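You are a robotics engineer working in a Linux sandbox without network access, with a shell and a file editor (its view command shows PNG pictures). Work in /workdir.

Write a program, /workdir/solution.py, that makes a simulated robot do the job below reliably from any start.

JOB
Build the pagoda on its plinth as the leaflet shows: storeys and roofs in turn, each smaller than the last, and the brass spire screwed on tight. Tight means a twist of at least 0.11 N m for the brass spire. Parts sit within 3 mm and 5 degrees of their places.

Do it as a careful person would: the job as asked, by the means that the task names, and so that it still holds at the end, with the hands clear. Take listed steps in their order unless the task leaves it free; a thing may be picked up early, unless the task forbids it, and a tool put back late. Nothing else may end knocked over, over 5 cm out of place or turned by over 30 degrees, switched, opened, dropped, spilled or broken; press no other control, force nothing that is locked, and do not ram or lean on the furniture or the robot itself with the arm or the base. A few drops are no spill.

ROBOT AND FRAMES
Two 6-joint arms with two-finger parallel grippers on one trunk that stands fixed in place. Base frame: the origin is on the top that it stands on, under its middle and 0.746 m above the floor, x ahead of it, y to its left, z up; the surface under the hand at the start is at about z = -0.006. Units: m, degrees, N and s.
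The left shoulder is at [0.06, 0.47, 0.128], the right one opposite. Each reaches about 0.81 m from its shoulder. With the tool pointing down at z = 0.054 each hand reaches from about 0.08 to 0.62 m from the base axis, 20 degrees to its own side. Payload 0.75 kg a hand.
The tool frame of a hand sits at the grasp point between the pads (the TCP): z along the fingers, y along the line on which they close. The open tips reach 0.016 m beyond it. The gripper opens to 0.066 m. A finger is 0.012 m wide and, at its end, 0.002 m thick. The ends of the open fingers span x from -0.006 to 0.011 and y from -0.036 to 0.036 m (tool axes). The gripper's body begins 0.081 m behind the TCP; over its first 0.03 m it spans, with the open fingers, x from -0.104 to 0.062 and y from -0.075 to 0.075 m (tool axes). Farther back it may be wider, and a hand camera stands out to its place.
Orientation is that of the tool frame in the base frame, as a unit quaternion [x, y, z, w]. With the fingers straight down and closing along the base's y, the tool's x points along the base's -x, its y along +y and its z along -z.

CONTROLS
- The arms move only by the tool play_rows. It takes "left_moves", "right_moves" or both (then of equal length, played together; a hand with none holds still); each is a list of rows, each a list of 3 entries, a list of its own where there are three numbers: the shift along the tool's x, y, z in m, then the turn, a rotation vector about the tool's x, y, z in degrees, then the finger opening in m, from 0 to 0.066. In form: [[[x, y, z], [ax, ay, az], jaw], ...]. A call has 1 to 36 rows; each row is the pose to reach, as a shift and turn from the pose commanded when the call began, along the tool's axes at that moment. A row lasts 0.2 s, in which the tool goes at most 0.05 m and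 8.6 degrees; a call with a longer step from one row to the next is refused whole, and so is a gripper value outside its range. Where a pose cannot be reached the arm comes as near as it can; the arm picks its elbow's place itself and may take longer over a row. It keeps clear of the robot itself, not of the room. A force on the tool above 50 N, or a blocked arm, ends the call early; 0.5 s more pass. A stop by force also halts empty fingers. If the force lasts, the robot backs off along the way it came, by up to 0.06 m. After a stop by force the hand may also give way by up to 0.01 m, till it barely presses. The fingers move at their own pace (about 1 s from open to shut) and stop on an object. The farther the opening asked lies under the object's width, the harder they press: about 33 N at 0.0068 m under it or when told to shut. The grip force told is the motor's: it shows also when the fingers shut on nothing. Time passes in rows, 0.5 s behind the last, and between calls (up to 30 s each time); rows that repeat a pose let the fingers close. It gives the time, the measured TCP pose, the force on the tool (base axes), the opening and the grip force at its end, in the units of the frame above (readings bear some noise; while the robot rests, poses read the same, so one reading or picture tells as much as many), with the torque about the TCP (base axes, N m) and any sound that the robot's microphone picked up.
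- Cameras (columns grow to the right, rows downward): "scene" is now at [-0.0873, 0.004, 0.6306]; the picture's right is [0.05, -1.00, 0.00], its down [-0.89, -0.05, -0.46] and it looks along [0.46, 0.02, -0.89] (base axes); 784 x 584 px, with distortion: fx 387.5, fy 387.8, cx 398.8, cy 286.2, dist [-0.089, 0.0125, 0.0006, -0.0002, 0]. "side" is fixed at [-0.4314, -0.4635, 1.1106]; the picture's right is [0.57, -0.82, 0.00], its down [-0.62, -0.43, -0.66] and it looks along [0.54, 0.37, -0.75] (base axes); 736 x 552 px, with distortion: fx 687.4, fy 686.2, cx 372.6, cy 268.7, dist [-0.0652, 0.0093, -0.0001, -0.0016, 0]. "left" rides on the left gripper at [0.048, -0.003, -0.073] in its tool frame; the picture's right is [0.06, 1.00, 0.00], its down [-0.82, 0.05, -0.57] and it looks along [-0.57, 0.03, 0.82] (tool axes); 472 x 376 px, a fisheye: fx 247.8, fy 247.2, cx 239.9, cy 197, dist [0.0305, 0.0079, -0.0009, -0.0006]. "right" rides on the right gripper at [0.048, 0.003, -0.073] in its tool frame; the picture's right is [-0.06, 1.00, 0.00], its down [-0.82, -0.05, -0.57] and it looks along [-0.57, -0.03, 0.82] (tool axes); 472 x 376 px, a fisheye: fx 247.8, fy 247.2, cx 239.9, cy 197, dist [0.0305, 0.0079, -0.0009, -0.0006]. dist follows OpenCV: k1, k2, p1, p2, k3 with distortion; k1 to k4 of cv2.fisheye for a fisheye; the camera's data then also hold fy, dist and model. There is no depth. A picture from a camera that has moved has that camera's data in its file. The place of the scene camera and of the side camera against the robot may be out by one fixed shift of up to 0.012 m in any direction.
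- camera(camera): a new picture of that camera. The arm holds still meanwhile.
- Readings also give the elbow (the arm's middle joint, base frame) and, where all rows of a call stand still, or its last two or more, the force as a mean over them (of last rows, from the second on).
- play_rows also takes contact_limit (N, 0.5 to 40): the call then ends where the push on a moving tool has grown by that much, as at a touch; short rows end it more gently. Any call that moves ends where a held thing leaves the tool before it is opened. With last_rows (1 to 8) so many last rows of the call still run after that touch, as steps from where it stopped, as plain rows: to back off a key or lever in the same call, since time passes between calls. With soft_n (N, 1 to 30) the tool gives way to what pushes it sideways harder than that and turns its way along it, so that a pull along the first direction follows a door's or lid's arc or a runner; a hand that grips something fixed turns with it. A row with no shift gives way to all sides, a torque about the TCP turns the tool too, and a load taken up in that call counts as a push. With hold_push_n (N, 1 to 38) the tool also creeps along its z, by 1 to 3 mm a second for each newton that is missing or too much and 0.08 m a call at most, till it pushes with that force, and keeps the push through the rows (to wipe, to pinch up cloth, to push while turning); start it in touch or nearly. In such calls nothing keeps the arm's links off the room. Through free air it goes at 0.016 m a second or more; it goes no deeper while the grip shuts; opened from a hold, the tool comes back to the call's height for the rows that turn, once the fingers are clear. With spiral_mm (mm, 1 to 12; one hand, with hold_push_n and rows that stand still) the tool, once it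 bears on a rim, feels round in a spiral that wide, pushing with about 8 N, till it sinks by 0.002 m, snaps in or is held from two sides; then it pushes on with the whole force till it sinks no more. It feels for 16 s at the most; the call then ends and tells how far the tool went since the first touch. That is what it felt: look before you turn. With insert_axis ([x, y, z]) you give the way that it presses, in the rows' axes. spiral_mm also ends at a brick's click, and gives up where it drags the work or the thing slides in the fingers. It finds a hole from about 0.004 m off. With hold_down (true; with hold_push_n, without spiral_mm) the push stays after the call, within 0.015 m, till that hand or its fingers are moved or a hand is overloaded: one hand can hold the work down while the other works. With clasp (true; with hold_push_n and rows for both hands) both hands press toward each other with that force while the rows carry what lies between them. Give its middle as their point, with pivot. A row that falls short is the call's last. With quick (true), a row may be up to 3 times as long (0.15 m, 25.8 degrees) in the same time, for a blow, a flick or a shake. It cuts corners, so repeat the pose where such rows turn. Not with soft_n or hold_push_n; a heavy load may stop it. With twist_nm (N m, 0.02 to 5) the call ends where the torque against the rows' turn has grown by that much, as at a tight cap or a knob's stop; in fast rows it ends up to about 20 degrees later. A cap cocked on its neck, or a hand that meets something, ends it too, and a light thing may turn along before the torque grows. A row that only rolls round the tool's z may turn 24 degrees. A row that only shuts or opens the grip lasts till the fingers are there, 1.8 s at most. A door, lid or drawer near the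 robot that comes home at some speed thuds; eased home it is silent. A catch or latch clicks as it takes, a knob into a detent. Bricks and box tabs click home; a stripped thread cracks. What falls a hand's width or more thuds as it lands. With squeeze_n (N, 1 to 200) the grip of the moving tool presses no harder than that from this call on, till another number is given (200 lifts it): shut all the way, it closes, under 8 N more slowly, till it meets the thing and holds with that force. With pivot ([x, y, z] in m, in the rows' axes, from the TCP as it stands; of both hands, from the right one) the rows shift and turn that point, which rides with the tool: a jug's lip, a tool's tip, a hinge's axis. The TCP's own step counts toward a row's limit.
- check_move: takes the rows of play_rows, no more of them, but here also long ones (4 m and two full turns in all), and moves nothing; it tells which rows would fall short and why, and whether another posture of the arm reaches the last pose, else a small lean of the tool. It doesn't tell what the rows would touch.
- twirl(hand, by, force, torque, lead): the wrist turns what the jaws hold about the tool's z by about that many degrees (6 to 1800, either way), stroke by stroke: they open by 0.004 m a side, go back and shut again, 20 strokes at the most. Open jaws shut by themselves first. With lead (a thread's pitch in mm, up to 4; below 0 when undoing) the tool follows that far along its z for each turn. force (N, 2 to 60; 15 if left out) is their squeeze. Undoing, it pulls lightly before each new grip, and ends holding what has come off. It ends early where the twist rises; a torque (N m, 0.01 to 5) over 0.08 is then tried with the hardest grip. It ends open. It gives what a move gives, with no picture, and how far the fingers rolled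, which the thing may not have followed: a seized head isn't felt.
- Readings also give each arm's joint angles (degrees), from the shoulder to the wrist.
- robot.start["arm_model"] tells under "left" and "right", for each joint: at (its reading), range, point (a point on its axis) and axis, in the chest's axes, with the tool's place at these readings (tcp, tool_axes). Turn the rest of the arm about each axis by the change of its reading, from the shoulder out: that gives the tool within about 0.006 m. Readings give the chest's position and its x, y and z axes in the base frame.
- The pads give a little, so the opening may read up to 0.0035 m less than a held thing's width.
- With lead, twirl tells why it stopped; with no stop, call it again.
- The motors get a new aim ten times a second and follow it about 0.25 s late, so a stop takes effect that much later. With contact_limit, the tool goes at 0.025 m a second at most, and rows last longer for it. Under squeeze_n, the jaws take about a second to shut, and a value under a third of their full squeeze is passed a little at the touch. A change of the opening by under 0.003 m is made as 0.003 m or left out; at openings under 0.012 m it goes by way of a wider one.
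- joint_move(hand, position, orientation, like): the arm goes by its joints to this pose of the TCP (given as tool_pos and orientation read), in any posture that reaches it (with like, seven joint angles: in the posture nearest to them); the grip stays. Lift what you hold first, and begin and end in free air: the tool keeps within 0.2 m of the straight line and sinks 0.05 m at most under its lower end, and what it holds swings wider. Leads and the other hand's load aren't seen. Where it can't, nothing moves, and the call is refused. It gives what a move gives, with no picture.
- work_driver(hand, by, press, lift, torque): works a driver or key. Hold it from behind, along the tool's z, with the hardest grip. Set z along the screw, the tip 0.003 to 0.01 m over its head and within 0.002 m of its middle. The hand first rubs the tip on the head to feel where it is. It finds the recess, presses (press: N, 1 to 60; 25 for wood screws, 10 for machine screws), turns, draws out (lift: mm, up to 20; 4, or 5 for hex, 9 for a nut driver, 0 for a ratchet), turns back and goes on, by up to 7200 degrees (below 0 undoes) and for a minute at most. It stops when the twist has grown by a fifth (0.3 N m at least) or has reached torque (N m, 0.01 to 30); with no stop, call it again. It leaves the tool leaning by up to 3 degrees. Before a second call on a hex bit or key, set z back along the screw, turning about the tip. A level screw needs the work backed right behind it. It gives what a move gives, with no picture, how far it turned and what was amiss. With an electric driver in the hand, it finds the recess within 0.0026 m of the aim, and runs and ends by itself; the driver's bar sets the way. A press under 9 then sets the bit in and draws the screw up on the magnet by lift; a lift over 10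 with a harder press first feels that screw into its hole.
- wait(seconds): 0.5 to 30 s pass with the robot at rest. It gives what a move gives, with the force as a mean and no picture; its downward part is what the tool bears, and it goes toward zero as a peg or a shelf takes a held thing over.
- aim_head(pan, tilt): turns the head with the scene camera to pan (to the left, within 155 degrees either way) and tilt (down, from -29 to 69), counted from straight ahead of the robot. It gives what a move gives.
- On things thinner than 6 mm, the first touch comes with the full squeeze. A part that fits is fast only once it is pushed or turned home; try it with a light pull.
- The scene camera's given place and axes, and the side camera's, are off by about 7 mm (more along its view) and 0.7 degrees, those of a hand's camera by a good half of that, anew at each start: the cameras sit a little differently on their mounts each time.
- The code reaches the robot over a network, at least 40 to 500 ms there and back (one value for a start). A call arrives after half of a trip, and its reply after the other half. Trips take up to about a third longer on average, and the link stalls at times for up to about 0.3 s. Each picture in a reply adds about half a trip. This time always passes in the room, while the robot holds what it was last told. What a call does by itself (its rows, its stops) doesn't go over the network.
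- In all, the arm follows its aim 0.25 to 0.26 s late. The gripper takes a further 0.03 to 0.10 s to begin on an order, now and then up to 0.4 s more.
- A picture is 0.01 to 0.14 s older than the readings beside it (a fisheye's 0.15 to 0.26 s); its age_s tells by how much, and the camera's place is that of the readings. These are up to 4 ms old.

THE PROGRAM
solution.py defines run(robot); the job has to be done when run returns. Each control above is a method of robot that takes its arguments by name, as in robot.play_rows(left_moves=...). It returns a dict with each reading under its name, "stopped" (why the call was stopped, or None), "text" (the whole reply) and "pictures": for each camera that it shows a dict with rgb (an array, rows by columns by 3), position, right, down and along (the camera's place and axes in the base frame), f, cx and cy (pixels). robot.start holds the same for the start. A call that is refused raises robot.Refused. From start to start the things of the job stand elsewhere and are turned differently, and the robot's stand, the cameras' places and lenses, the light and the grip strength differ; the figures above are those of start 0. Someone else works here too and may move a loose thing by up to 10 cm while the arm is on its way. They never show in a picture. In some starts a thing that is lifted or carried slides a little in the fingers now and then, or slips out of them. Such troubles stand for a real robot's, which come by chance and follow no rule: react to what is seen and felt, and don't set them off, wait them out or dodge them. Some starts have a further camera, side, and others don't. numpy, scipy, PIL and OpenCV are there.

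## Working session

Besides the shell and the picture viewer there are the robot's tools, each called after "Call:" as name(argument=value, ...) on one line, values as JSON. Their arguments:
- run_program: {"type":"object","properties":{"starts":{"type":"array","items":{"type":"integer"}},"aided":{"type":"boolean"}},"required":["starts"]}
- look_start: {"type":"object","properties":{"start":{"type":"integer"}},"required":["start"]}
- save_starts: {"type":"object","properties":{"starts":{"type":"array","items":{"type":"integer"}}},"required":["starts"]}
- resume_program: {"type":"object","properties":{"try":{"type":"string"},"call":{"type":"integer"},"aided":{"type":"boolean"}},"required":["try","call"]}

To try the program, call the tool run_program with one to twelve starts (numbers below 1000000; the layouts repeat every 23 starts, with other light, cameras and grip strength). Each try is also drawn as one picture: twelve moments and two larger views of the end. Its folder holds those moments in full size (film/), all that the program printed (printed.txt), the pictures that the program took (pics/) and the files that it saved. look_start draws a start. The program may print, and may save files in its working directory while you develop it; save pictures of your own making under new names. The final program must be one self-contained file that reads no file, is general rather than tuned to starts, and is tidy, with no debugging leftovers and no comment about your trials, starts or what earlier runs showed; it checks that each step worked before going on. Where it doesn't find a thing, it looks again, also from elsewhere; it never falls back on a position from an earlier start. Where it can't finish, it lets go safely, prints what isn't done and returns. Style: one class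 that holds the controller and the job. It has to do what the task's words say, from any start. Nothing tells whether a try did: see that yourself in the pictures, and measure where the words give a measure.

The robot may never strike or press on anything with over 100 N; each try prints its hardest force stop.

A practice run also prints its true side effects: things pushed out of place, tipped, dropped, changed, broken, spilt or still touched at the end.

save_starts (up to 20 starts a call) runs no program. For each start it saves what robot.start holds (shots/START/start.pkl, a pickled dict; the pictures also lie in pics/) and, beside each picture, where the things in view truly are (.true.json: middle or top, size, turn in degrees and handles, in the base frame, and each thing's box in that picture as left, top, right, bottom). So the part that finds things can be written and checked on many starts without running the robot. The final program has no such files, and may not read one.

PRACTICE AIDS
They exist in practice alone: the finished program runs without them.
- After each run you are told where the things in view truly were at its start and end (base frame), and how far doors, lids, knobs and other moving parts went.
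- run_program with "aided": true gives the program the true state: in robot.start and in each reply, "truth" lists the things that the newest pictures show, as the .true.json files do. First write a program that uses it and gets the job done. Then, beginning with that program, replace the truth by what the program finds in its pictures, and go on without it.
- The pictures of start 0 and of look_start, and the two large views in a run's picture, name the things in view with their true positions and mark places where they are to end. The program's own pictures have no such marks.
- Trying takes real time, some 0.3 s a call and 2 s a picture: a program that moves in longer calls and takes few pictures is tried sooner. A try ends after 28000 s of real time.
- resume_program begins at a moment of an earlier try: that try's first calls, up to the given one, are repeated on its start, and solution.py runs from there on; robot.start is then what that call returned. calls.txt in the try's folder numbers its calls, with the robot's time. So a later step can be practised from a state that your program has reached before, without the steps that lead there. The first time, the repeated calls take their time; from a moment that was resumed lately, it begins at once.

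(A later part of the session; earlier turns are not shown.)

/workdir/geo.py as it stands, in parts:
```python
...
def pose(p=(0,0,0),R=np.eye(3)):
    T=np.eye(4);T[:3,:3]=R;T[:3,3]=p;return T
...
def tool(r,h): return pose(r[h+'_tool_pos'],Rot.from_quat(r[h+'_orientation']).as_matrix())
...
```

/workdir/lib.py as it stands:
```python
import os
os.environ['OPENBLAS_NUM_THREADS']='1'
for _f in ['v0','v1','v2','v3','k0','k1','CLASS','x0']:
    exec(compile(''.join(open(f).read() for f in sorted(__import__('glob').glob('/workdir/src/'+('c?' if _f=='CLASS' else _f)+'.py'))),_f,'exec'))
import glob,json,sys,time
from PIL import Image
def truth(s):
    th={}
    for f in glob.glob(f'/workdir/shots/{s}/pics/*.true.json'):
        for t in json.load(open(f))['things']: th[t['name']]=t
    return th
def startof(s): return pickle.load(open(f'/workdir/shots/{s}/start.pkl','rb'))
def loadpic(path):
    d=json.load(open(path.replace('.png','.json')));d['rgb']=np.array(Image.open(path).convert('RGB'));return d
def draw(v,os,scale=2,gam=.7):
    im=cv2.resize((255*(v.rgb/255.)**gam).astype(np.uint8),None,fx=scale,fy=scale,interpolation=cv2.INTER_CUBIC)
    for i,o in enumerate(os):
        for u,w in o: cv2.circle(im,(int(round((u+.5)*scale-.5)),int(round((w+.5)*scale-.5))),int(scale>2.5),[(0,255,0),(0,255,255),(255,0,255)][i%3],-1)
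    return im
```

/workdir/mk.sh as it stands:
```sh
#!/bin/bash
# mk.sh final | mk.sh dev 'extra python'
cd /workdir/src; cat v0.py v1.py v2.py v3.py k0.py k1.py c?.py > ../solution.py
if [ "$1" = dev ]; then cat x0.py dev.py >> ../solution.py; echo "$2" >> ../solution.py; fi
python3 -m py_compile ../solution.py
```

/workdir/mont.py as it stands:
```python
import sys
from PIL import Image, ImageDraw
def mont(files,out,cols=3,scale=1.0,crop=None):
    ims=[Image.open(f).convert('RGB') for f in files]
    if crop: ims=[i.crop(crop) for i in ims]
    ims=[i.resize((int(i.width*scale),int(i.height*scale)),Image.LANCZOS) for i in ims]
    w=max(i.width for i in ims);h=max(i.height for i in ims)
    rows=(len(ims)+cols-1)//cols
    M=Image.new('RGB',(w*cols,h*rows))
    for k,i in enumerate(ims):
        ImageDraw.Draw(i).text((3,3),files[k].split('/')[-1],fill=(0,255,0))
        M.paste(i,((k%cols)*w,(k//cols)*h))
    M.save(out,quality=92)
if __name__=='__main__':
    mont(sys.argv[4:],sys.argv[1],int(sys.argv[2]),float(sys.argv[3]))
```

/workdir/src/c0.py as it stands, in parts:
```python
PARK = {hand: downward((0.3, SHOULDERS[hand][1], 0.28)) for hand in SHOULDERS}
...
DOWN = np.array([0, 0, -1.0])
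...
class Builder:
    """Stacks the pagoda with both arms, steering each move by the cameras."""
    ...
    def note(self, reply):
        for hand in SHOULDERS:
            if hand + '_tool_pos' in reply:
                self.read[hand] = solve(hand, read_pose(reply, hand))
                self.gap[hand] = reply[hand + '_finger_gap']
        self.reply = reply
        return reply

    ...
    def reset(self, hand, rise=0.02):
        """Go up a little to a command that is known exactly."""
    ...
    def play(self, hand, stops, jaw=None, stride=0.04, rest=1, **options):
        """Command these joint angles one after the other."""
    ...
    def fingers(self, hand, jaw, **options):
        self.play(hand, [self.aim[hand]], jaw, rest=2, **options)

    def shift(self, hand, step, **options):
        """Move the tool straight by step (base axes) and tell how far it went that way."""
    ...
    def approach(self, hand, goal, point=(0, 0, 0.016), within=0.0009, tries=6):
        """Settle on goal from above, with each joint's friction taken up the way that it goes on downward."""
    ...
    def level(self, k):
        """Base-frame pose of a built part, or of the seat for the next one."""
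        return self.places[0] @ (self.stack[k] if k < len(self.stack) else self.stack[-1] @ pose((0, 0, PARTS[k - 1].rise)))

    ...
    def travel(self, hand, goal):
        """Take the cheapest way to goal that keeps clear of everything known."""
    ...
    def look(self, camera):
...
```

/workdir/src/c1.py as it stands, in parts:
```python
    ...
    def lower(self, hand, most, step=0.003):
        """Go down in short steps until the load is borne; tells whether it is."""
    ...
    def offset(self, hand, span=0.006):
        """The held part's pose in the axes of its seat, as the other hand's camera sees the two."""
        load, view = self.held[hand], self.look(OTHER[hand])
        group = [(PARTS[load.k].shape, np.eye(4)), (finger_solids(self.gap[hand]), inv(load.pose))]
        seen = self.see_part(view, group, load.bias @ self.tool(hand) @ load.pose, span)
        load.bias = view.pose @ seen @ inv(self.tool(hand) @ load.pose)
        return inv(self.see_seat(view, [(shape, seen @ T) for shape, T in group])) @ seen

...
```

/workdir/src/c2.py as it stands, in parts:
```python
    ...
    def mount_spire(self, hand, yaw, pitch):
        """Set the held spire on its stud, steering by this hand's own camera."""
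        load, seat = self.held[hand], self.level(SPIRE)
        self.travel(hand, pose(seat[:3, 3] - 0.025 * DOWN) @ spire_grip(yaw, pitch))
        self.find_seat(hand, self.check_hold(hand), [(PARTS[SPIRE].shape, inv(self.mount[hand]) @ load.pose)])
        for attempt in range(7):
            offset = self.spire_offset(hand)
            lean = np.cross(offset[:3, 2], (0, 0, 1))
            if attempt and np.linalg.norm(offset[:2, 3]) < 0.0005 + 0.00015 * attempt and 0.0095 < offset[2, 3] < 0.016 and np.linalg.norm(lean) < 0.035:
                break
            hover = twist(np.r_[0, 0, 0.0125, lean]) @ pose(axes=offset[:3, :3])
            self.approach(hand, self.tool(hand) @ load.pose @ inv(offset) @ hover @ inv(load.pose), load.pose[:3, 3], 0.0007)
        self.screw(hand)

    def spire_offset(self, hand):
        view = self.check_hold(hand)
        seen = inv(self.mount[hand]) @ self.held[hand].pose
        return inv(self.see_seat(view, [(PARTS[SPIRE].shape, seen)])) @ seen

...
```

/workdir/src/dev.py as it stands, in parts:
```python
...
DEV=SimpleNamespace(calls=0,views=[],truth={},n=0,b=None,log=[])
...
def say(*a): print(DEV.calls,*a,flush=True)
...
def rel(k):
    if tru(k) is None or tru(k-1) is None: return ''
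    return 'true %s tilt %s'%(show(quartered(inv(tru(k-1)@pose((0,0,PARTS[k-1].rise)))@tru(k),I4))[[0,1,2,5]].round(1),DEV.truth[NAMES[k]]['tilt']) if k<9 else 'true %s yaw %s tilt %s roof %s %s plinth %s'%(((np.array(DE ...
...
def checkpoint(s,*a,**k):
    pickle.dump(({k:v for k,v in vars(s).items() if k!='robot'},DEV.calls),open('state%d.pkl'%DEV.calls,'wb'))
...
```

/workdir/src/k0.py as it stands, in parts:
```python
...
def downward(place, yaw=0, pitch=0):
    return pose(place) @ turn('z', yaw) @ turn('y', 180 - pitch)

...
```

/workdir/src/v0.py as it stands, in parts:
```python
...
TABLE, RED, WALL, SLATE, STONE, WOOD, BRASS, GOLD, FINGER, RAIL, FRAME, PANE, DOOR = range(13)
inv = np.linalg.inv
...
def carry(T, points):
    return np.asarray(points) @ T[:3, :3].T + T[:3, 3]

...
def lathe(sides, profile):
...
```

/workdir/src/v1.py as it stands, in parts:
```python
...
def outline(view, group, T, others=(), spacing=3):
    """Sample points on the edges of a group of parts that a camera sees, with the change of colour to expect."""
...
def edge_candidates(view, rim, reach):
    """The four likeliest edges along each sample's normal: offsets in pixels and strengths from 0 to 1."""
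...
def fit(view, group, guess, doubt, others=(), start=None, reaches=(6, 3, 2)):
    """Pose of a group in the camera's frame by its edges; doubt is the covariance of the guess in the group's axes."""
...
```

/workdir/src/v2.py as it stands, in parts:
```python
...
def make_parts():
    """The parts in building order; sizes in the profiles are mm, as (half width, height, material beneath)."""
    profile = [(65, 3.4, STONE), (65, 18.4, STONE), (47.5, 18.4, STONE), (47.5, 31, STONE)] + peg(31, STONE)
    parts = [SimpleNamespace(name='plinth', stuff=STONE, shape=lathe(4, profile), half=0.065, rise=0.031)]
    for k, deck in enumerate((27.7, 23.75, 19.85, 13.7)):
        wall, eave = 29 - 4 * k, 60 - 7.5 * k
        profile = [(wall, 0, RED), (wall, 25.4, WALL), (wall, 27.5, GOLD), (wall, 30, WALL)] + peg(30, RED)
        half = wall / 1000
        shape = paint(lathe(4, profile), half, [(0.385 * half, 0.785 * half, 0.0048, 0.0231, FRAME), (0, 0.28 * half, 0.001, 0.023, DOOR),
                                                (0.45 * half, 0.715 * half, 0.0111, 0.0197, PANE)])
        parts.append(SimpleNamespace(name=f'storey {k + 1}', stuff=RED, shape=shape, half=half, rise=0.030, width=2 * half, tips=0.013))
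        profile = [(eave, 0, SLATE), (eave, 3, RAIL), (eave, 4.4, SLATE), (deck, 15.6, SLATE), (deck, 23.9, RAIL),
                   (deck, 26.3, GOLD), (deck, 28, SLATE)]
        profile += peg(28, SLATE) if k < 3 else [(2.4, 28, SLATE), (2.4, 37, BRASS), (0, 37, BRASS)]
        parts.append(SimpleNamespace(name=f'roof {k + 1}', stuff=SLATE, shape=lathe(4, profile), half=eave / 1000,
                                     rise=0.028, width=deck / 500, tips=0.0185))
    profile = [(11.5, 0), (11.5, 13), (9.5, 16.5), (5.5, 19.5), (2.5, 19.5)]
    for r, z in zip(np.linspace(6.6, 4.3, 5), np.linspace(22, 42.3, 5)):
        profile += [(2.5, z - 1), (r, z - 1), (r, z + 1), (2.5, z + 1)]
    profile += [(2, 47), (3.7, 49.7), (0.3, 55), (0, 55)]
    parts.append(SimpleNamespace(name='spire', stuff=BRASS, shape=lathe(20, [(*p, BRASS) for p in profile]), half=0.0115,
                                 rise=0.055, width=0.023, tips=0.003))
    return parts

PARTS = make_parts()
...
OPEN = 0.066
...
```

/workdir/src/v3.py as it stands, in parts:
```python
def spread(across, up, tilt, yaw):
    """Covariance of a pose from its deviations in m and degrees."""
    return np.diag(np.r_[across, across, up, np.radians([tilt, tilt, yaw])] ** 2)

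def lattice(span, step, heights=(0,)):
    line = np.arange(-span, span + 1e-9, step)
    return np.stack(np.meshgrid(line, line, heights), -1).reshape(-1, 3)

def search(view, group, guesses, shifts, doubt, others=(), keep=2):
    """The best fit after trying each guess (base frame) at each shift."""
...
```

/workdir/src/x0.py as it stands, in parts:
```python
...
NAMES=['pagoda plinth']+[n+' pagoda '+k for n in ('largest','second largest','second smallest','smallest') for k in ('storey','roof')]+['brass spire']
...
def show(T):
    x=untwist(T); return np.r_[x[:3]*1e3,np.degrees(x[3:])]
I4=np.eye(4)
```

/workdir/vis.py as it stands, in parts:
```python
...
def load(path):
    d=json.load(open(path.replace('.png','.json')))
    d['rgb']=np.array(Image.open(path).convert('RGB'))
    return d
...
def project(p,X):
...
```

View /workdir/pics/a.jpg

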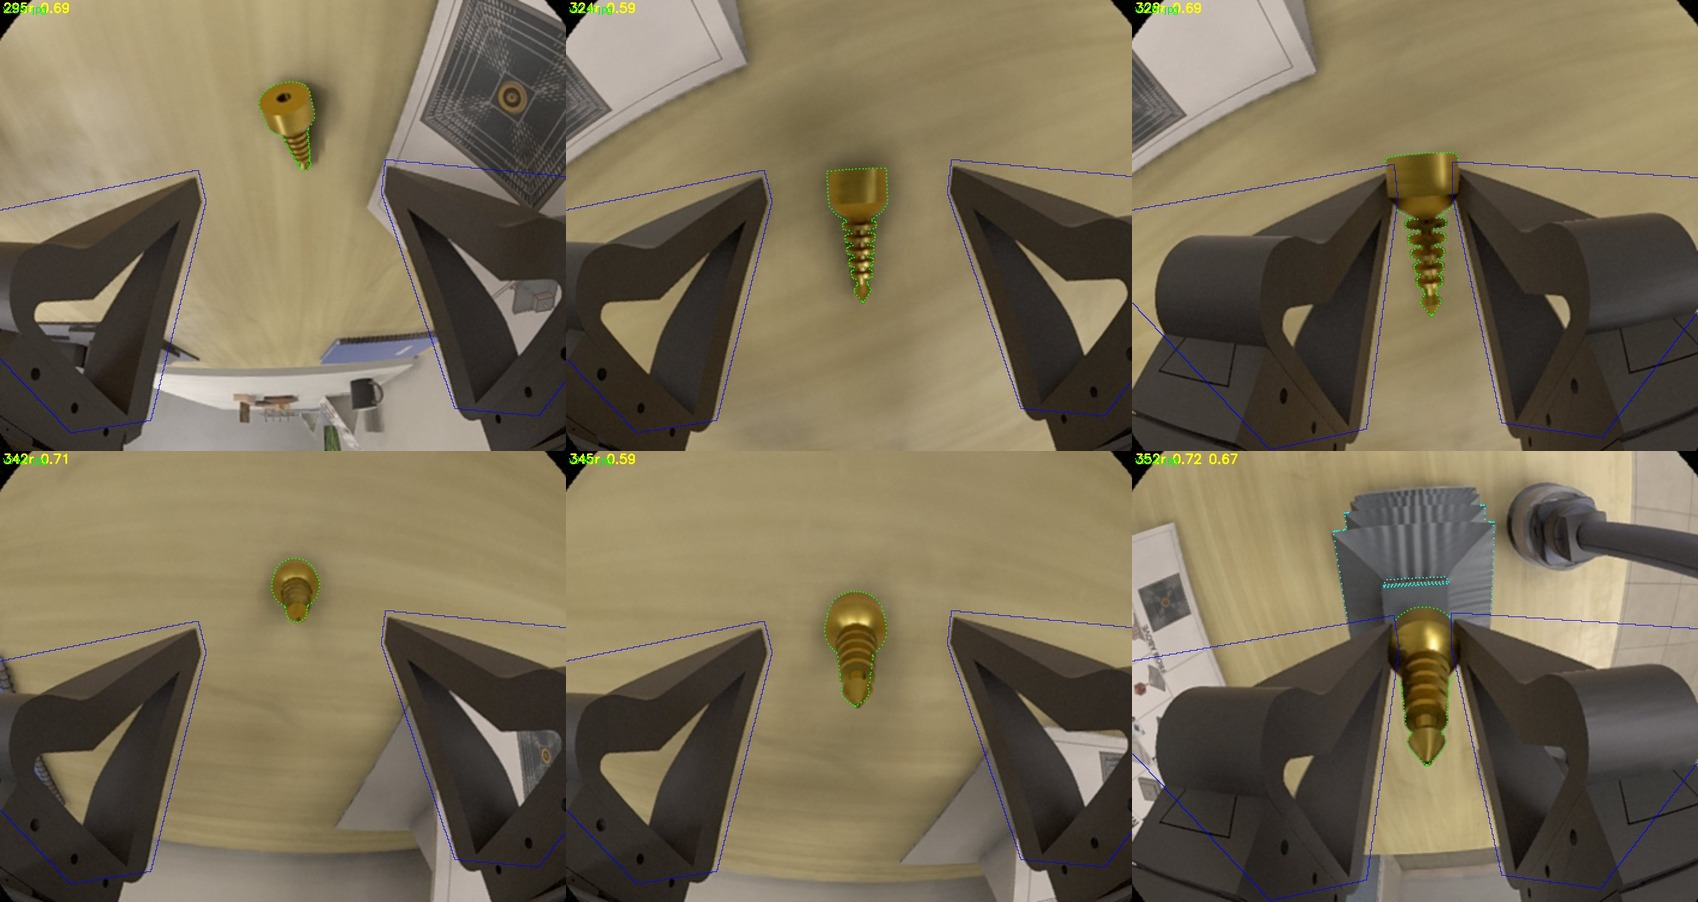

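```bash
cd /workdir && cat >> lib.py <<'E'
def looks(run):
    L=[e for e in pickle.load(open(f'/workdir/runs/{run}/log.pkl','rb')) if e[1]=='look']
    F=[f for f in sorted(glob.glob(f'/workdir/runs/{run}/pics/*.png'),key=lambda f:int(os.path.basename(f).split('_')[0])) if not os.path.basename(f).startswith('000')][-len(L):]
    out={}
    for e,f in zip(L,F):
        assert e[2] in f,(e[:3],f)
        out[e[0]]=SimpleNamespace(cam=e[2],state=e[3],truth=e[4],file=f)
    return out
def revive(l):
    import copy
    b=Builder.__new__(Builder);vars(b).update(copy.deepcopy(l.state))
    b.robot=SimpleNamespace(camera=lambda camera:{'pictures':{camera:loadpic(l.file)}})
    return b,b.look(l.cam)
E
cat > t8.py <<'E'
from lib import *
L=looks('015_start0');ims=[]
print(L[324].truth['brass spire'],L[324].truth[NAMES[8]])
for c in (324,328,306,349):
    b,v=revive(L[c]);h='right'
    g=b.tool(h)@b.held[h].pose if b.held[h] else b.places[9]
    f=search(v,[(PARTS[9].shape,I4)],[g],lattice(.008,.002,(-.004,0,.004)),spread(.003,.003,2,2))
    print(c,f.score,show(inv(g)@v.pose@f.pose),np.sqrt(np.diag(f.doubt))*[1e3,1e3,1e3,57,57,57],b.gap[h])
    p=project(v,carry(f.pose,f.rim.points));m=project(v,carry(f.pose,(0,0,.027))).astype(int)
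    im=draw(v,[p],6);ims.append(im[(m[1]-75)*6:(m[1]+85)*6,(m[0]-36)*6:(m[0]+36)*6])
Image.fromarray(np.hstack(ims)).save('pics/a.jpg',quality=90)
E
python3 t8.py
```

```text
{'name': 'brass spire', 'centre': [0.383, -0.193, 0.002], 'size': [0.023, 0.023, 0.055], 'yaw': 93.0, 'tilt': 101, 'foot_top_z': [-0.018, 0.021]} {'name': 'smallest pagoda roof', 'centre': [0.163, -0.018, 0.247], 'size': [0.075, 0.075, 0.037], 'yaw': 166.0, 'tilt': 0, 'foot_top_z': [0.229, 0.266]}
324 0.5933345687888008 [ 2.57  0.03  0.4   0.04 -4.27  0.24] [0.55 0.1  0.06 0.16 0.52 1.95] 0.0658
328 0.6891415281829354 [ 0.62 -0.06  0.01 -0.89 -2.95  0.03] [0.38 0.11 0.04 0.16 0.39 1.92] 0.0211
306 0.7606923173754334 [-0.14 -3.    0.25 -2.59 -1.45 -0.79] [0.24 0.1  0.28 0.21 0.31 1.66] 0.0221
349 0.7305671531489993 [-2.    1.02  6.83 -0.17 -3.09  0.03] [0.11 0.1  0.28 0.14 0.26 1.68] 0.0208
```

View /workdir/pics/a.jpg

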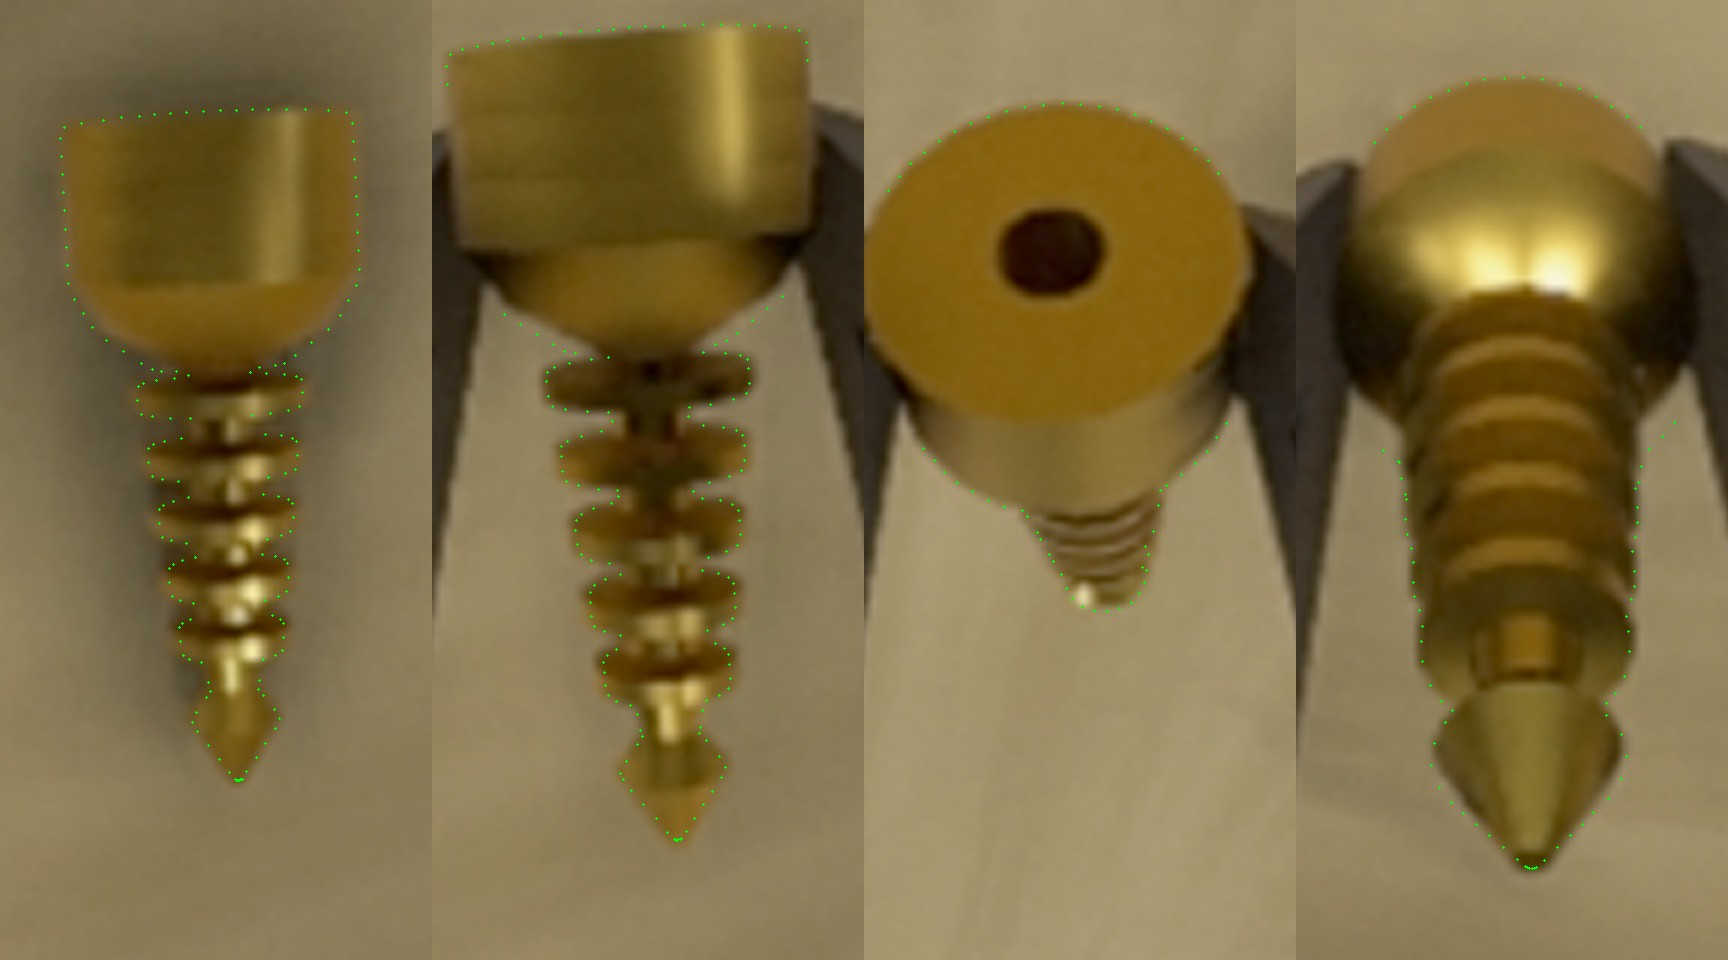

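```bash
cd /workdir && cat > t9.py <<'E'
from lib import *
L=looks('015_start0');D=[]
def shape(p):
    r0,r4,z0,z4,t,jr,jz,jb,tr,d1,d2,st,h,dz=p
    pr=[(11.5,0),(11.5,h),(d1,16.5),(d2,dz),(st,dz)]
    for r,z in zip(np.linspace(r0,r4,5),np.linspace(z0,z4,5)): pr+=[(st,z-t),(r,z-t),(r,z+t),(st,z+t)]
    pr+=[(st,jb),(jr,jz),(tr,55),(0,55)]
    return lathe(20,[(*q,BRASS) for q in pr])
for c in (295,302,306,320,324,328,342,345,349,352):
    b,v=revive(L[c]);h='right'
    g=b.tool(h)@b.held[h].pose if b.held[h] else b.places[9]
    if c==352: g=b.tool(h)@L[349].state['held'][h].pose
    f=search(v,[(PARTS[9].shape,I4)],[g],lattice(.016,.002,(-.004,0,.004)),spread(.003,.003,2,2))
    D.append([c,v,inv(v.pose)@g,f.pose])
def ev(p,pr=False):
    s=shape(p);t=0
    for d in D:
        f=fit(d[1],[(s,I4)],d[3],spread(.01,.01,5,1),reaches=(2,2))
        rim=outline(d[1],[(s,I4)],f.pose);o,w=edge_candidates(d[1],rim,2)
        t+=((w*np.exp(-.5*(o/.5)**2)).max(1)).mean()
        if pr: d[3]=f.pose;print(d[0],round(f.score,2),show(inv(d[2])@f.pose))
    return t/len(D)
p=np.array([6.9,4.5,22,42.2,1,3.9,49.6,46.7,.5,9,4.5,2.2,13,19.5]);best=ev(p)
for step in (.3,.15,.1):
    for i in range(len(p)):
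        for sg in (1,-1):
            while True:
                q=p.copy();q[i]+=sg*step;e=ev(q)
                if e>best+3e-4: p,best=q,e
                else: break
    print(best,p,flush=True)
ev(p,1)
E
time python3 t9.py
```

```text
0.6475130187906086 [ 6.6  4.8 22.  41.9  1.   3.9 49.3 46.7  0.8  8.4  4.5  2.2 12.7 20.1]
0.6626494986217155 [ 6.75  4.8  21.85 41.9   1.    3.9  49.3  46.55  0.95  8.4   4.35  2.2  12.85 20.1 ]
0.6633631035191992 [ 6.75  4.8  21.85 41.9   1.    3.9  49.3  46.55  0.95  8.4   4.35  2.2  12.75 20.2 ]
295 0.32 [ 6.71  7.03  3.26 -1.68 -3.74 -0.39]
302 0.79 [-0.87  0.43 -0.56 -0.23 -0.8   0.01]
306 0.84 [-0.36 -3.01  0.12 -2.67 -0.79 -1.04]
320 0.57 [ 11.99  -2.28  -1.71  -0.83 -12.85  -0.25]
324 0.69 [ 3.13  0.02  0.6   0.13 -4.38  0.27]
328 0.84 [ 1.18 -0.05  0.22 -0.86 -3.43 -0.03]
342 0.77 [-9.53  0.72 -5.76  0.38  0.08  0.18]
345 0.79 [-0.27 -0.68  2.4   0.01  0.8   0.75]
349 0.88 [-0.94  0.94  3.27 -0.18 -0.43  0.07]
352 0.87 [-0.93  0.97  3.26 -0.13 -0.43 -0.33]
real	0m12.218s
user	0m12.081s
sys	0m0.120s
```

```bash
cd /workdir && python3 - <<'E'
p='src/v2.py';s=open(p).read()
a=s.index("    profile = [(11.5, 0)");b=s.index("    parts.append(SimpleNamespace(name='spire'")
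s=s[:a]+'''    profile = [(11.5, 0), (11.5, 12.8), (8.4, 16.5), (4.3, 20.1), (2.2, 20.1)]
    for r, z in zip(np.linspace(6.8, 4.8, 5), np.linspace(21.9, 41.9, 5)):
        profile += [(2.2, z - 1), (r, z - 1), (r, z + 1), (2.2, z + 1)]
    profile += [(2.2, 46.6), (3.95, 49.3), (0.9, 55), (0, 55)]
'''+s[b:]
open(p,'w').write(s)
p='src/c2.py';s=open(p).read()
s=s.replace("0.0095 < offset[2, 3] < 0.016","0.014 < offset[2, 3] < 0.022").replace("np.r_[0, 0, 0.0125, lean]","np.r_[0, 0, 0.018, lean]").replace("seat[:3, 3] - 0.025 * DOWN","seat[:3, 3] - 0.028 * DOWN")
open(p,'w').write(s)
E
cat > src/e2.py <<'E'
def screw(b,hand):
    checkpoint(b)
    for i in range(9):
        say('went %.1f'%(1e3*b.shift(hand,0.002*DOWN)));b.spire_offset(hand)
    checkpoint(b)
    for i in range(4):
        r=b.note(b.robot.twirl(hand=hand,by=270,force=15,torque=0.07,lead=1))
        print(r['text'][:900] if i==0 else {k:v for k,v in r.items() if not k.startswith(('left','right','chest','text','head','pict','truth'))})
        b.look(hand);say(rel(9),r[hand+'_moment'],r[hand+'_wrist_force'],r[hand+'_tool_pos'],r[hand+'_joint angles'],r[hand+'_finger_gap'])
    raise SystemExit
Builder.screw=screw
RESUME="/workdir/runs/015_start0/state349.pkl"
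E
./mk.sh dev "$(cat src/e2.py)"; grep -n "^349 " runs/015_start0/calls.txt; tail -3 runs/015_start0/calls.txt
```

```text
349:349 583.5 s camera
366 610.2 s joint_move
367 614.8 s play_rows
368 615.9 s play_rows
```

Call:
resume_program(try="015_start0", call=349, aided=true)

```text
start 0: the program ran to its end; ended at 848 s after 61 calls; force stops 0; side effects: none; picture: runs/016_start0/film.png
truly, at the start (base frame, m): pagoda plinth middle [0.163, -0.02, 0.014], turned 166.0 degrees; largest pagoda storey middle [0.06, -0.274, 0.014], turned 168.0 degrees; largest pagoda roof middle [0.477, 0.429, 0.013], turned 164.0 degrees; second largest pagoda storey middle [0.312, 0.31, 0.014], turned 17.0 degrees; second largest pagoda roof middle [0.349, -0.035, 0.013], turned 53.0 degrees; second smallest pagoda storey middle [0.214, -0.262, 0.014], turned 155.0 degrees; second smallest pagoda roof middle [0.227, 0.208, 0.013], turned 72.0 degrees; smallest pagoda storey middle [0.543, 0.29, 0.014], turned 79.0 degrees; smallest pagoda roof middle [0.371, -0.3, 0.012], turned 157.0 degrees; brass spire middle [0.446, -0.126, 0.002], turned -88.0 degrees; pagoda leaflet middle [0.631, -0.016, 0.126], turned -106.0 degrees
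truly, at the end (base frame, m): pagoda plinth middle [0.163, -0.02, 0.014], turned 166.0 degrees; largest pagoda roof middle [0.163, -0.02, 0.074], turned 70.0 degrees; second largest pagoda roof middle [0.163, -0.02, 0.132], turned 65.0 degrees; second smallest pagoda roof middle [0.163, -0.02, 0.19], turned -31.0 degrees; smallest pagoda storey middle [0.163, -0.019, 0.219], turned -33.0 degrees; smallest pagoda roof middle [0.163, -0.019, 0.247], turned 145.0 degrees; brass spire middle [0.163, -0.019, 0.289], turned 147.0 degrees
0.84 0.70 [-0.6  1.8  9.7] [-0.5 -0.2] true [-2.  0.  9.] yaw -109.0 tilt 1 roof 166.0 0 plinth 166.0 [1.7, 6.0, 9.6] [-0.03, 0.0, 0.03]
399 went -0.1
400  spire 0.84 0.68 [-0.6  1.7  9.5] [-0.6 -0.1] true [-2. -1.  9.] yaw -109.0 tilt 1 roof 166.0 0 plinth 166.0 [0.7, 4.6, 10.3] [0.01, 0.01, 0.05]
401 went -0.0
402  spire 0.84 0.70 [-0.6  1.8  9.5] [-0.9 -0.1] true [-2. -1.  9.] yaw -109.0 tilt 1 roof 166.0 0 plinth 166.0 [1.5, 4.1, 11.8] [-0.02, 0.05, 0.01]
   ! 403 twirl the arm has no room for the strokes None
time: 693.4
left_tool_pos: [0.3041, 0.4583, 0.2803]
left_orientation: [-0.002, 0.999, -0.031, 0.017]
left_wrist_force: [1.4, -1.2, 2.1]
left_moment: [0.06, -0.02, 0.05]
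left_finger_gap: 0.0658
left_finger_force: 0.1
left_joint angles: [-0.2, -22.3, 0.0, 102.4, 3.6, 97.9, 0.5]
left_elbow: [0.0011, 0.47, 0.4278]
right_tool_pos: [0.1686, -0.0355, 0.2801]
right_orientation: [0.762, 0.647, -0.022, 0.024]
right_wrist_force: [0.4, 1.7, 1.0]
right_moment: [-0.04, 0.08, 0.06]
right_finger_gap: 0.0208
right_finger_force: 12.6
right_joint angles: [76.3, 24.5, 0.0, 45.3, -0.8, 113.7, 175.3]
right_elbow: [0.102, -0.2961, 0.376]
chest position: [0.0, -0.0001, 0.1278]
chest axes: [[1.0, 0.0, 0.0], [0.0, 1.0, 0.0], [0.0, 0.0, 1.0]]
head pan, tilt: [0.1, 62.0]
fingers rolled: 153.0
strokes: 5
stopped: the arm has no room for the strokes
404 true [0. 0. 6.] yaw 100.0 tilt 0 roof 164.0 0 plinth 166.0 [-0.04, 0.08, 0.06] [0.4, 1.7, 1.0] [0.1686, -0.0355, 0.2801] [76.3, 24.5, 0.0, 45.3, -0.8, 113.7, 175.3] 0.0208
   ! 405 twirl the arm has no room for the strokes None
{'stopped': 'the arm has no room for the strokes', 'time': 745.6, 'fingers rolled': 113.0, 'strokes': 4}
406 true [-1.  0.  7.] yaw -7.0 tilt 1 roof 158.0 1 plinth 166.0 [0.06, 0.0, 0.04] [-1.7, -5.9, -0.4] [0.1688, -0.0374, 0.2822] [76.3, 24.6, 0.0, 44.8, -1.0, 114.6, 155.6] 0.0216
{'stopped': None, 'time': 812.9, 'fingers rolled': 212.0, 'strokes': 4}
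408 true [0. 0. 4.] yaw 161.0 tilt 0 roof 159.0 0 plinth 166.0 [-0.02, 0.02, -0.02] [1.1, 4.7, 1.3] [0.1706, -0.0344, 0.262] [76.2, 23.9, 0.0, 50.0, -1.1, 110.4, 175.4] 0.0658
   ! 409 twirl the twist at the wrist rose to the torque asked for None
{'stopped': 'the twist at the wrist rose to the torque asked for', 'time': 848.2, 'fingers rolled': 13.0, 'strokes': 3}
410 true [0. 0. 4.] yaw 147.0 tilt 0 roof 145.0 0 plinth 166.0 [0.0, -0.01, 0.01] [-0.3, -0.5, -0.7] [0.1688, -0.0337, 0.2631] [76.5, 23.8, 0.0, 50.0, -1.1, 110.2, 107.3] 0.0458
410 end 848.2
```

```bash
cd /workdir; head -24 runs/016_start0/printed.txt; ls runs/016_start0/*.pkl; python3 -c "
from lib import *
print([ (j['range']) for j in startof(0)['arm_model']['right']['joints']]) if 'joints' in startof(0)['arm_model']['right'] else print(startof(0)['arm_model']['right'])"
```

```text
350 put right [ 0.36 -0.27 -0.01]
356  lower True [-5.3, -3.5, 17.1]
360 survey [0, 9] [165. -19.  -7.] [0.163, -0.02, 0.014] 166.0
360 stance ('right', np.float64(76.95230414231592), 0)
360 pick right 9 pitch 0 [ 33.  15. 115.  -0.  51.   3.] t 600.5
362  locate right 9 moved 3.5 0.80 trim [ 0.3 -0.4  0.4  1.  -2.5  0.9]
365  locate right 9 moved 1.7 0.83 trim 
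371  tower right 0.63 [-0.3 -2.   1.1 -0.   0.2  0.1] [ 0.4 -0.4  0.4  1.  -2.6  1. ]
372  spire 0.83 0.67 [ 0.1  2.3 29.1] [0.3 0.1] true [-2.  0. 28.] yaw -109.0 tilt 1 roof 166.0 0 plinth 166.0 [-1.2, -6.8, -4.9] [0.02, 0.04, -0.04]
377  spire 0.85 0.69 [-0.7 -0.5 17.6] [-0.2 -0.3] true [ 0. -1. 16.] yaw -109.0 tilt 0 roof 166.0 0 plinth 166.0 [2.1, 8.7, 3.5] [-0.03, 0.03, -0.07]
384  spire 0.85 0.68 [ 0.1  0.6 18.4] [0.2 0.1] true [-1.  0. 17.] yaw -109.0 tilt 1 roof 166.0 0 plinth 166.0 [3.2, 8.3, 3.7] [-0.03, 0.01, 0.02]
385 went 2.5
386  spire 0.85 0.69 [-0.5  0.5 16.1] [0.2 0. ] true [-1.  0. 15.] yaw -109.0 tilt 1 roof 166.0 0 plinth 166.0 [2.2, 8.4, 2.9] [-0.02, 0.0, 0.03]
387 went 2.8
388  spire 0.85 0.67 [ 0.6  0.8 13.3] [-0.1  0.1] true [-1.  1. 12.] yaw -109.0 tilt 1 roof 166.0 0 plinth 166.0 [3.0, 7.8, 4.5] [-0.07, -0.02, -0.06]
389 went 3.5
390  spire 0.85 0.70 [-0.5  1.8  9.9] [ 0.3 -0.2] true [-2.  0.  8.] yaw -109.0 tilt 1 roof 166.0 0 plinth 166.0 [-0.2, 0.1, -0.6] [0.03, -0.01, 0.04]
391 went 0.2
392  spire 0.85 0.70 [-0.6  1.7  9.8] [ 0.  -0.1] true [-2.  0.  9.] yaw -109.0 tilt 0 roof 166.0 0 plinth 166.0 [2.4, 7.2, 7.1] [-0.01, 0.06, 0.01]
393 went 0.1
394  spire 0.85 0.70 [-0.5  1.7  9.6] [-0.1 -0.1] true [-2.  0.  8.] yaw -109.0 tilt 0 roof 166.0 0 plinth 166.0 [1.3, 7.1, 8.3] [-0.04, 0.04, 0.04]
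395 went 0.2
396  spire 0.85 0.70 [-0.6  1.7  9.7] [-0.3 -0.2] true [-2.  0.  9.] yaw -109.0 tilt 0 roof 166.0 0 plinth 166.0 [1.9, 6.6, 9.1] [0.02, 0.0, 0.07]
397 went 0.1
runs/016_start0/log.pkl
runs/016_start0/state358.pkl
runs/016_start0/state369.pkl
runs/016_start0/state384.pkl
runs/016_start0/state402.pkl
runs/016_start0/state410.pkl
{'at': [52.83, 20.06, 0.0, 65.86, 0.05, 95.42, 52.46], 'range': [[-175.0, 175.0], [-104.0, 70.0], [0.0, 0.0], [2.0, 178.0], [-175.0, 175.0], [-105.0, 126.0], [-175.0, 175.0]], 'point': [[0.06, -0.47, -0.048], [0.06, -0.47, 0.0], [0.06, -0.47, 0.0], [0.156, -0.3434, 0.2614], [0.2765, -0.1844, 0.2756], [0.3368, -0.105, 0.2827], [0.3352, -0.1069, 0.178]], 'axis': [[0.0, 0.0, 1.0], [-0.7969, 0.6042, 0.0], [0.0, 0.0, 0.0], [-0.7969, 0.6042, 0.0], [0.6026, 0.7949, 0.0711], [-0.7969, 0.6041, 0.0009], [-0.0149, -0.0181, -0.9997]], 'slides': [False, False, False, False, False, False, False], 'tcp': [0.3339, -0.1086, 0.0831], 'tool_axes': [[-0.9999, -0.0056, 0.0142], [-0.0059, 0.9998, -0.0181], [-0.0141, -0.0181, -0.9997]]}
```

```bash
cd /workdir && cat > src/e2.py <<'E'
def exp(b):
    b.reset('right',0.002);b.held['right']=None;b.fingers('right',OPEN)
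    b.travel('right',PARK['right'])
    s=b.level(9)[:3,3]
    T=downward((0,0,0),-78,62);sight=T[:3,:3]@(-np.sin(np.radians(22)),0,np.cos(np.radians(22)))
    b.travel('left',pose(s-0.17*sight-T[:3,:3]@b.mount['left'][:3,3])@T);b.look('left');say(rel(9))
    b.travel('right',downward((0.42,-0.06,0.2),15,45));b.look('right')
MAIN=exp
RESUME="/workdir/runs/016_start0/state410.pkl"
E
./mk.sh dev "$(cat src/e2.py)"
```

```text
(no output)
```

Call:
resume_program(try="016_start0", call=410, aided=true)

```text
start 0: the program ran to its end; ended at 851 s after 2 calls; force stops 0; side effects: none; picture: runs/017_start0/film.png
truly, at the start (base frame, m): pagoda plinth middle [0.163, -0.02, 0.014], turned 166.0 degrees; largest pagoda storey middle [0.06, -0.274, 0.014], turned 168.0 degrees; largest pagoda roof middle [0.477, 0.429, 0.013], turned 164.0 degrees; second largest pagoda storey middle [0.312, 0.31, 0.014], turned 17.0 degrees; second largest pagoda roof middle [0.349, -0.035, 0.013], turned 53.0 degrees; second smallest pagoda storey middle [0.214, -0.262, 0.014], turned 155.0 degrees; second smallest pagoda roof middle [0.227, 0.208, 0.013], turned 72.0 degrees; smallest pagoda storey middle [0.543, 0.29, 0.014], turned 79.0 degrees; smallest pagoda roof middle [0.371, -0.3, 0.012], turned 157.0 degrees; brass spire middle [0.446, -0.126, 0.002], turned -88.0 degrees; pagoda leaflet middle [0.631, -0.016, 0.126], turned -106.0 degrees
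truly, at the end (base frame, m): pagoda plinth middle [0.163, -0.02, 0.014], turned 166.0 degrees; largest pagoda roof middle [0.163, -0.02, 0.074], turned 70.0 degrees; second largest pagoda roof middle [0.163, -0.02, 0.132], turned 65.0 degrees; second smallest pagoda roof middle [0.163, -0.02, 0.19], turned -30.0 degrees; smallest pagoda roof middle [0.163, -0.02, 0.247], turned 150.0 degrees; brass spire middle [0.163, -0.02, 0.289], turned 151.0 degrees
Traceback (most recent call last):
  File "solution.py", line 1311, in run
    MAIN(b)
    ~~~~^^^
  File "solution.py", line 1319, in exp
    b.travel('right',PARK['right'])
    ~~~~~~~~^^^^^^^^^^^^^^^^^^^^^^^
  File "solution.py", line 731, in travel
    raise RuntimeError(f'no free way for the {hand} arm')
RuntimeError: no free way for the right arm
412 end 851.3
```

```bash
cd /workdir && python3 mont.py pics/a.jpg 2 1 runs/017_start0/v*.jpg
```

```text
Traceback (most recent call last):
  File "/workdir/mont.py", line 15, in <module>
    mont(sys.argv[4:],sys.argv[1],int(sys.argv[2]),float(sys.argv[3]))
    ~~~~^^^^^^^^^^^^^^^^^^^^^^^^^^^^^^^^^^^^^^^^^^^^^^^^^^^^^^^^^^^^^^
  File "/workdir/mont.py", line 4, in mont
    ims=[Image.open(f).convert('RGB') for f in files]
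         ~~~~~~~~~~^^^
    fp = builtins.open(filename, "rb")
FileNotFoundError: [Errno 2] No such file or directory: 'runs/017_start0/v*.jpg'
```

```bash
cd /workdir && sed -i "s/    b.travel('right',PARK\['right'\])/    b.shift('right',-.015*DOWN);b.play('right',[np.r_[b.aim['right'][:5],0]]);b.places[9]=b.level(9);b.travel('right',PARK['right'])/" src/e2.py && ./mk.sh dev "$(cat src/e2.py)"
```

```text
(no output)
```

Call:
resume_program(try="016_start0", call=410, aided=true)

```text
start 0: the program ran to its end; ended at 869 s after 9 calls; force stops 0; side effects: none; picture: runs/018_start0/film.png
truly, at the start (base frame, m): pagoda plinth middle [0.163, -0.02, 0.014], turned 166.0 degrees; largest pagoda storey middle [0.06, -0.274, 0.014], turned 168.0 degrees; largest pagoda roof middle [0.477, 0.429, 0.013], turned 164.0 degrees; second largest pagoda storey middle [0.312, 0.31, 0.014], turned 17.0 degrees; second largest pagoda roof middle [0.349, -0.035, 0.013], turned 53.0 degrees; second smallest pagoda storey middle [0.214, -0.262, 0.014], turned 155.0 degrees; second smallest pagoda roof middle [0.227, 0.208, 0.013], turned 72.0 degrees; smallest pagoda storey middle [0.543, 0.29, 0.014], turned 79.0 degrees; smallest pagoda roof middle [0.371, -0.3, 0.012], turned 157.0 degrees; brass spire middle [0.446, -0.126, 0.002], turned -88.0 degrees; pagoda leaflet middle [0.631, -0.016, 0.126], turned -106.0 degrees
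truly, at the end (base frame, m): pagoda plinth middle [0.163, -0.02, 0.014], turned 166.0 degrees; largest pagoda roof middle [0.163, -0.02, 0.074], turned 70.0 degrees; second largest pagoda roof middle [0.163, -0.02, 0.132], turned 65.0 degrees; second smallest pagoda roof middle [0.163, -0.02, 0.19], turned -30.0 degrees; smallest pagoda storey middle [0.163, -0.02, 0.219], turned -30.0 degrees; smallest pagoda roof middle [0.163, -0.02, 0.247], turned 150.0 degrees; brass spire middle [0.163, -0.02, 0.289], turned 151.0 degrees; pagoda leaflet middle [0.631, -0.016, 0.126], turned -106.0 degrees
417 true [0. 0. 4.] yaw 151.0 tilt 0 roof 150.0 0 plinth 166.0
419 end 869.1
```

```bash
cd /workdir && python3 mont.py pics/a.jpg 2 1 runs/018_start0/v*.jpg
```

```text
(no output)
```

View /workdir/pics/a.jpg

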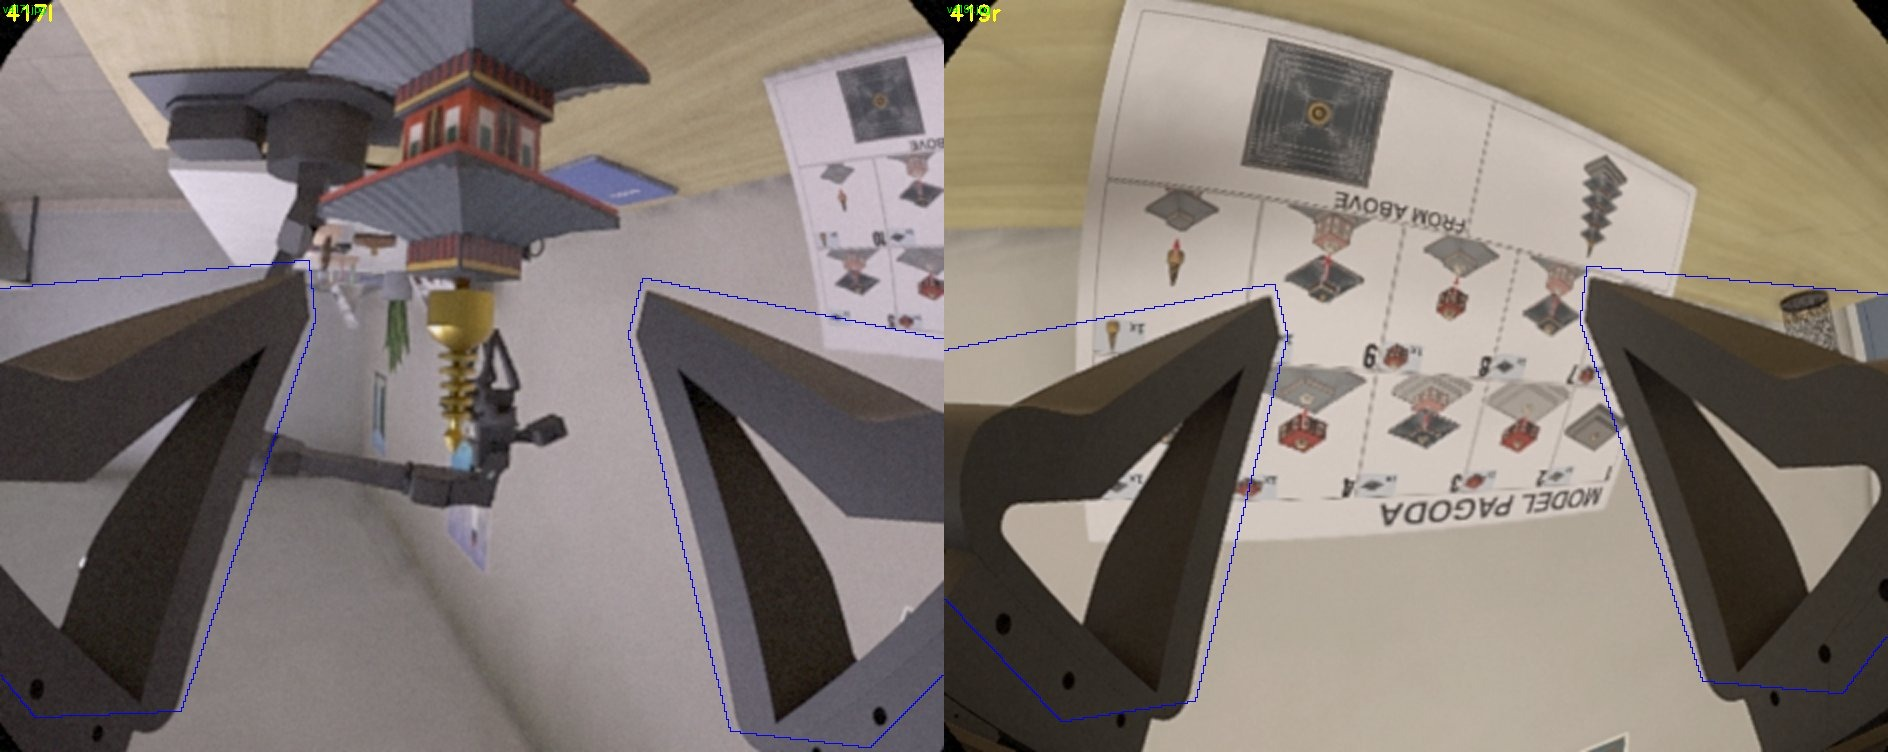

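```bash
cd /workdir && cat > src/e2.py <<'E'
def roll(b,h,a,**k):
    b.play(h,[b.aim[h]+np.radians([0,0,0,0,0,a])],rest=4,**k)
def rep(b,h):
    r=b.reply;b.look(h)
    say('q6 %.1f lag %.2f'%(np.degrees(b.read[h][5]),np.degrees(b.aim[h]-b.read[h])[5]),rel(9),r[h+'_moment'],r[h+'_wrist_force'],r[h+'_tool_pos'],r[h+'_finger_gap'],r[h+'_finger_force'])
def exp(b):
    h='right';load=b.held[h]
    for a in range(5):
        offset=b.spire_offset(h)
        if offset[2,3]<.008: break
        b.approach(h,b.tool(h)@load.pose@inv(offset)@pose((0,0,.013),offset[:3,:3])@inv(load.pose),load.pose[:3,3],0.0007)
        b.spire_offset(h)
        b.lower(h,.016,.001)
    checkpoint(b);print(DEV.truth[NAMES[9]])
    for s in range(4):
        while b.aim[h][5]<np.radians(110):
            roll(b,h,50);rep(b,h)
            if np.degrees(b.aim[h]-b.read[h])[5]>3: raise SystemExit
        b.fingers(h,.036);roll(b,h,-250);b.fingers(h,0);checkpoint(b)
MAIN=exp
RESUME="/workdir/runs/016_start0/state384.pkl"
E
./mk.sh dev "$(cat src/e2.py)"
```

```text
(no output)
```

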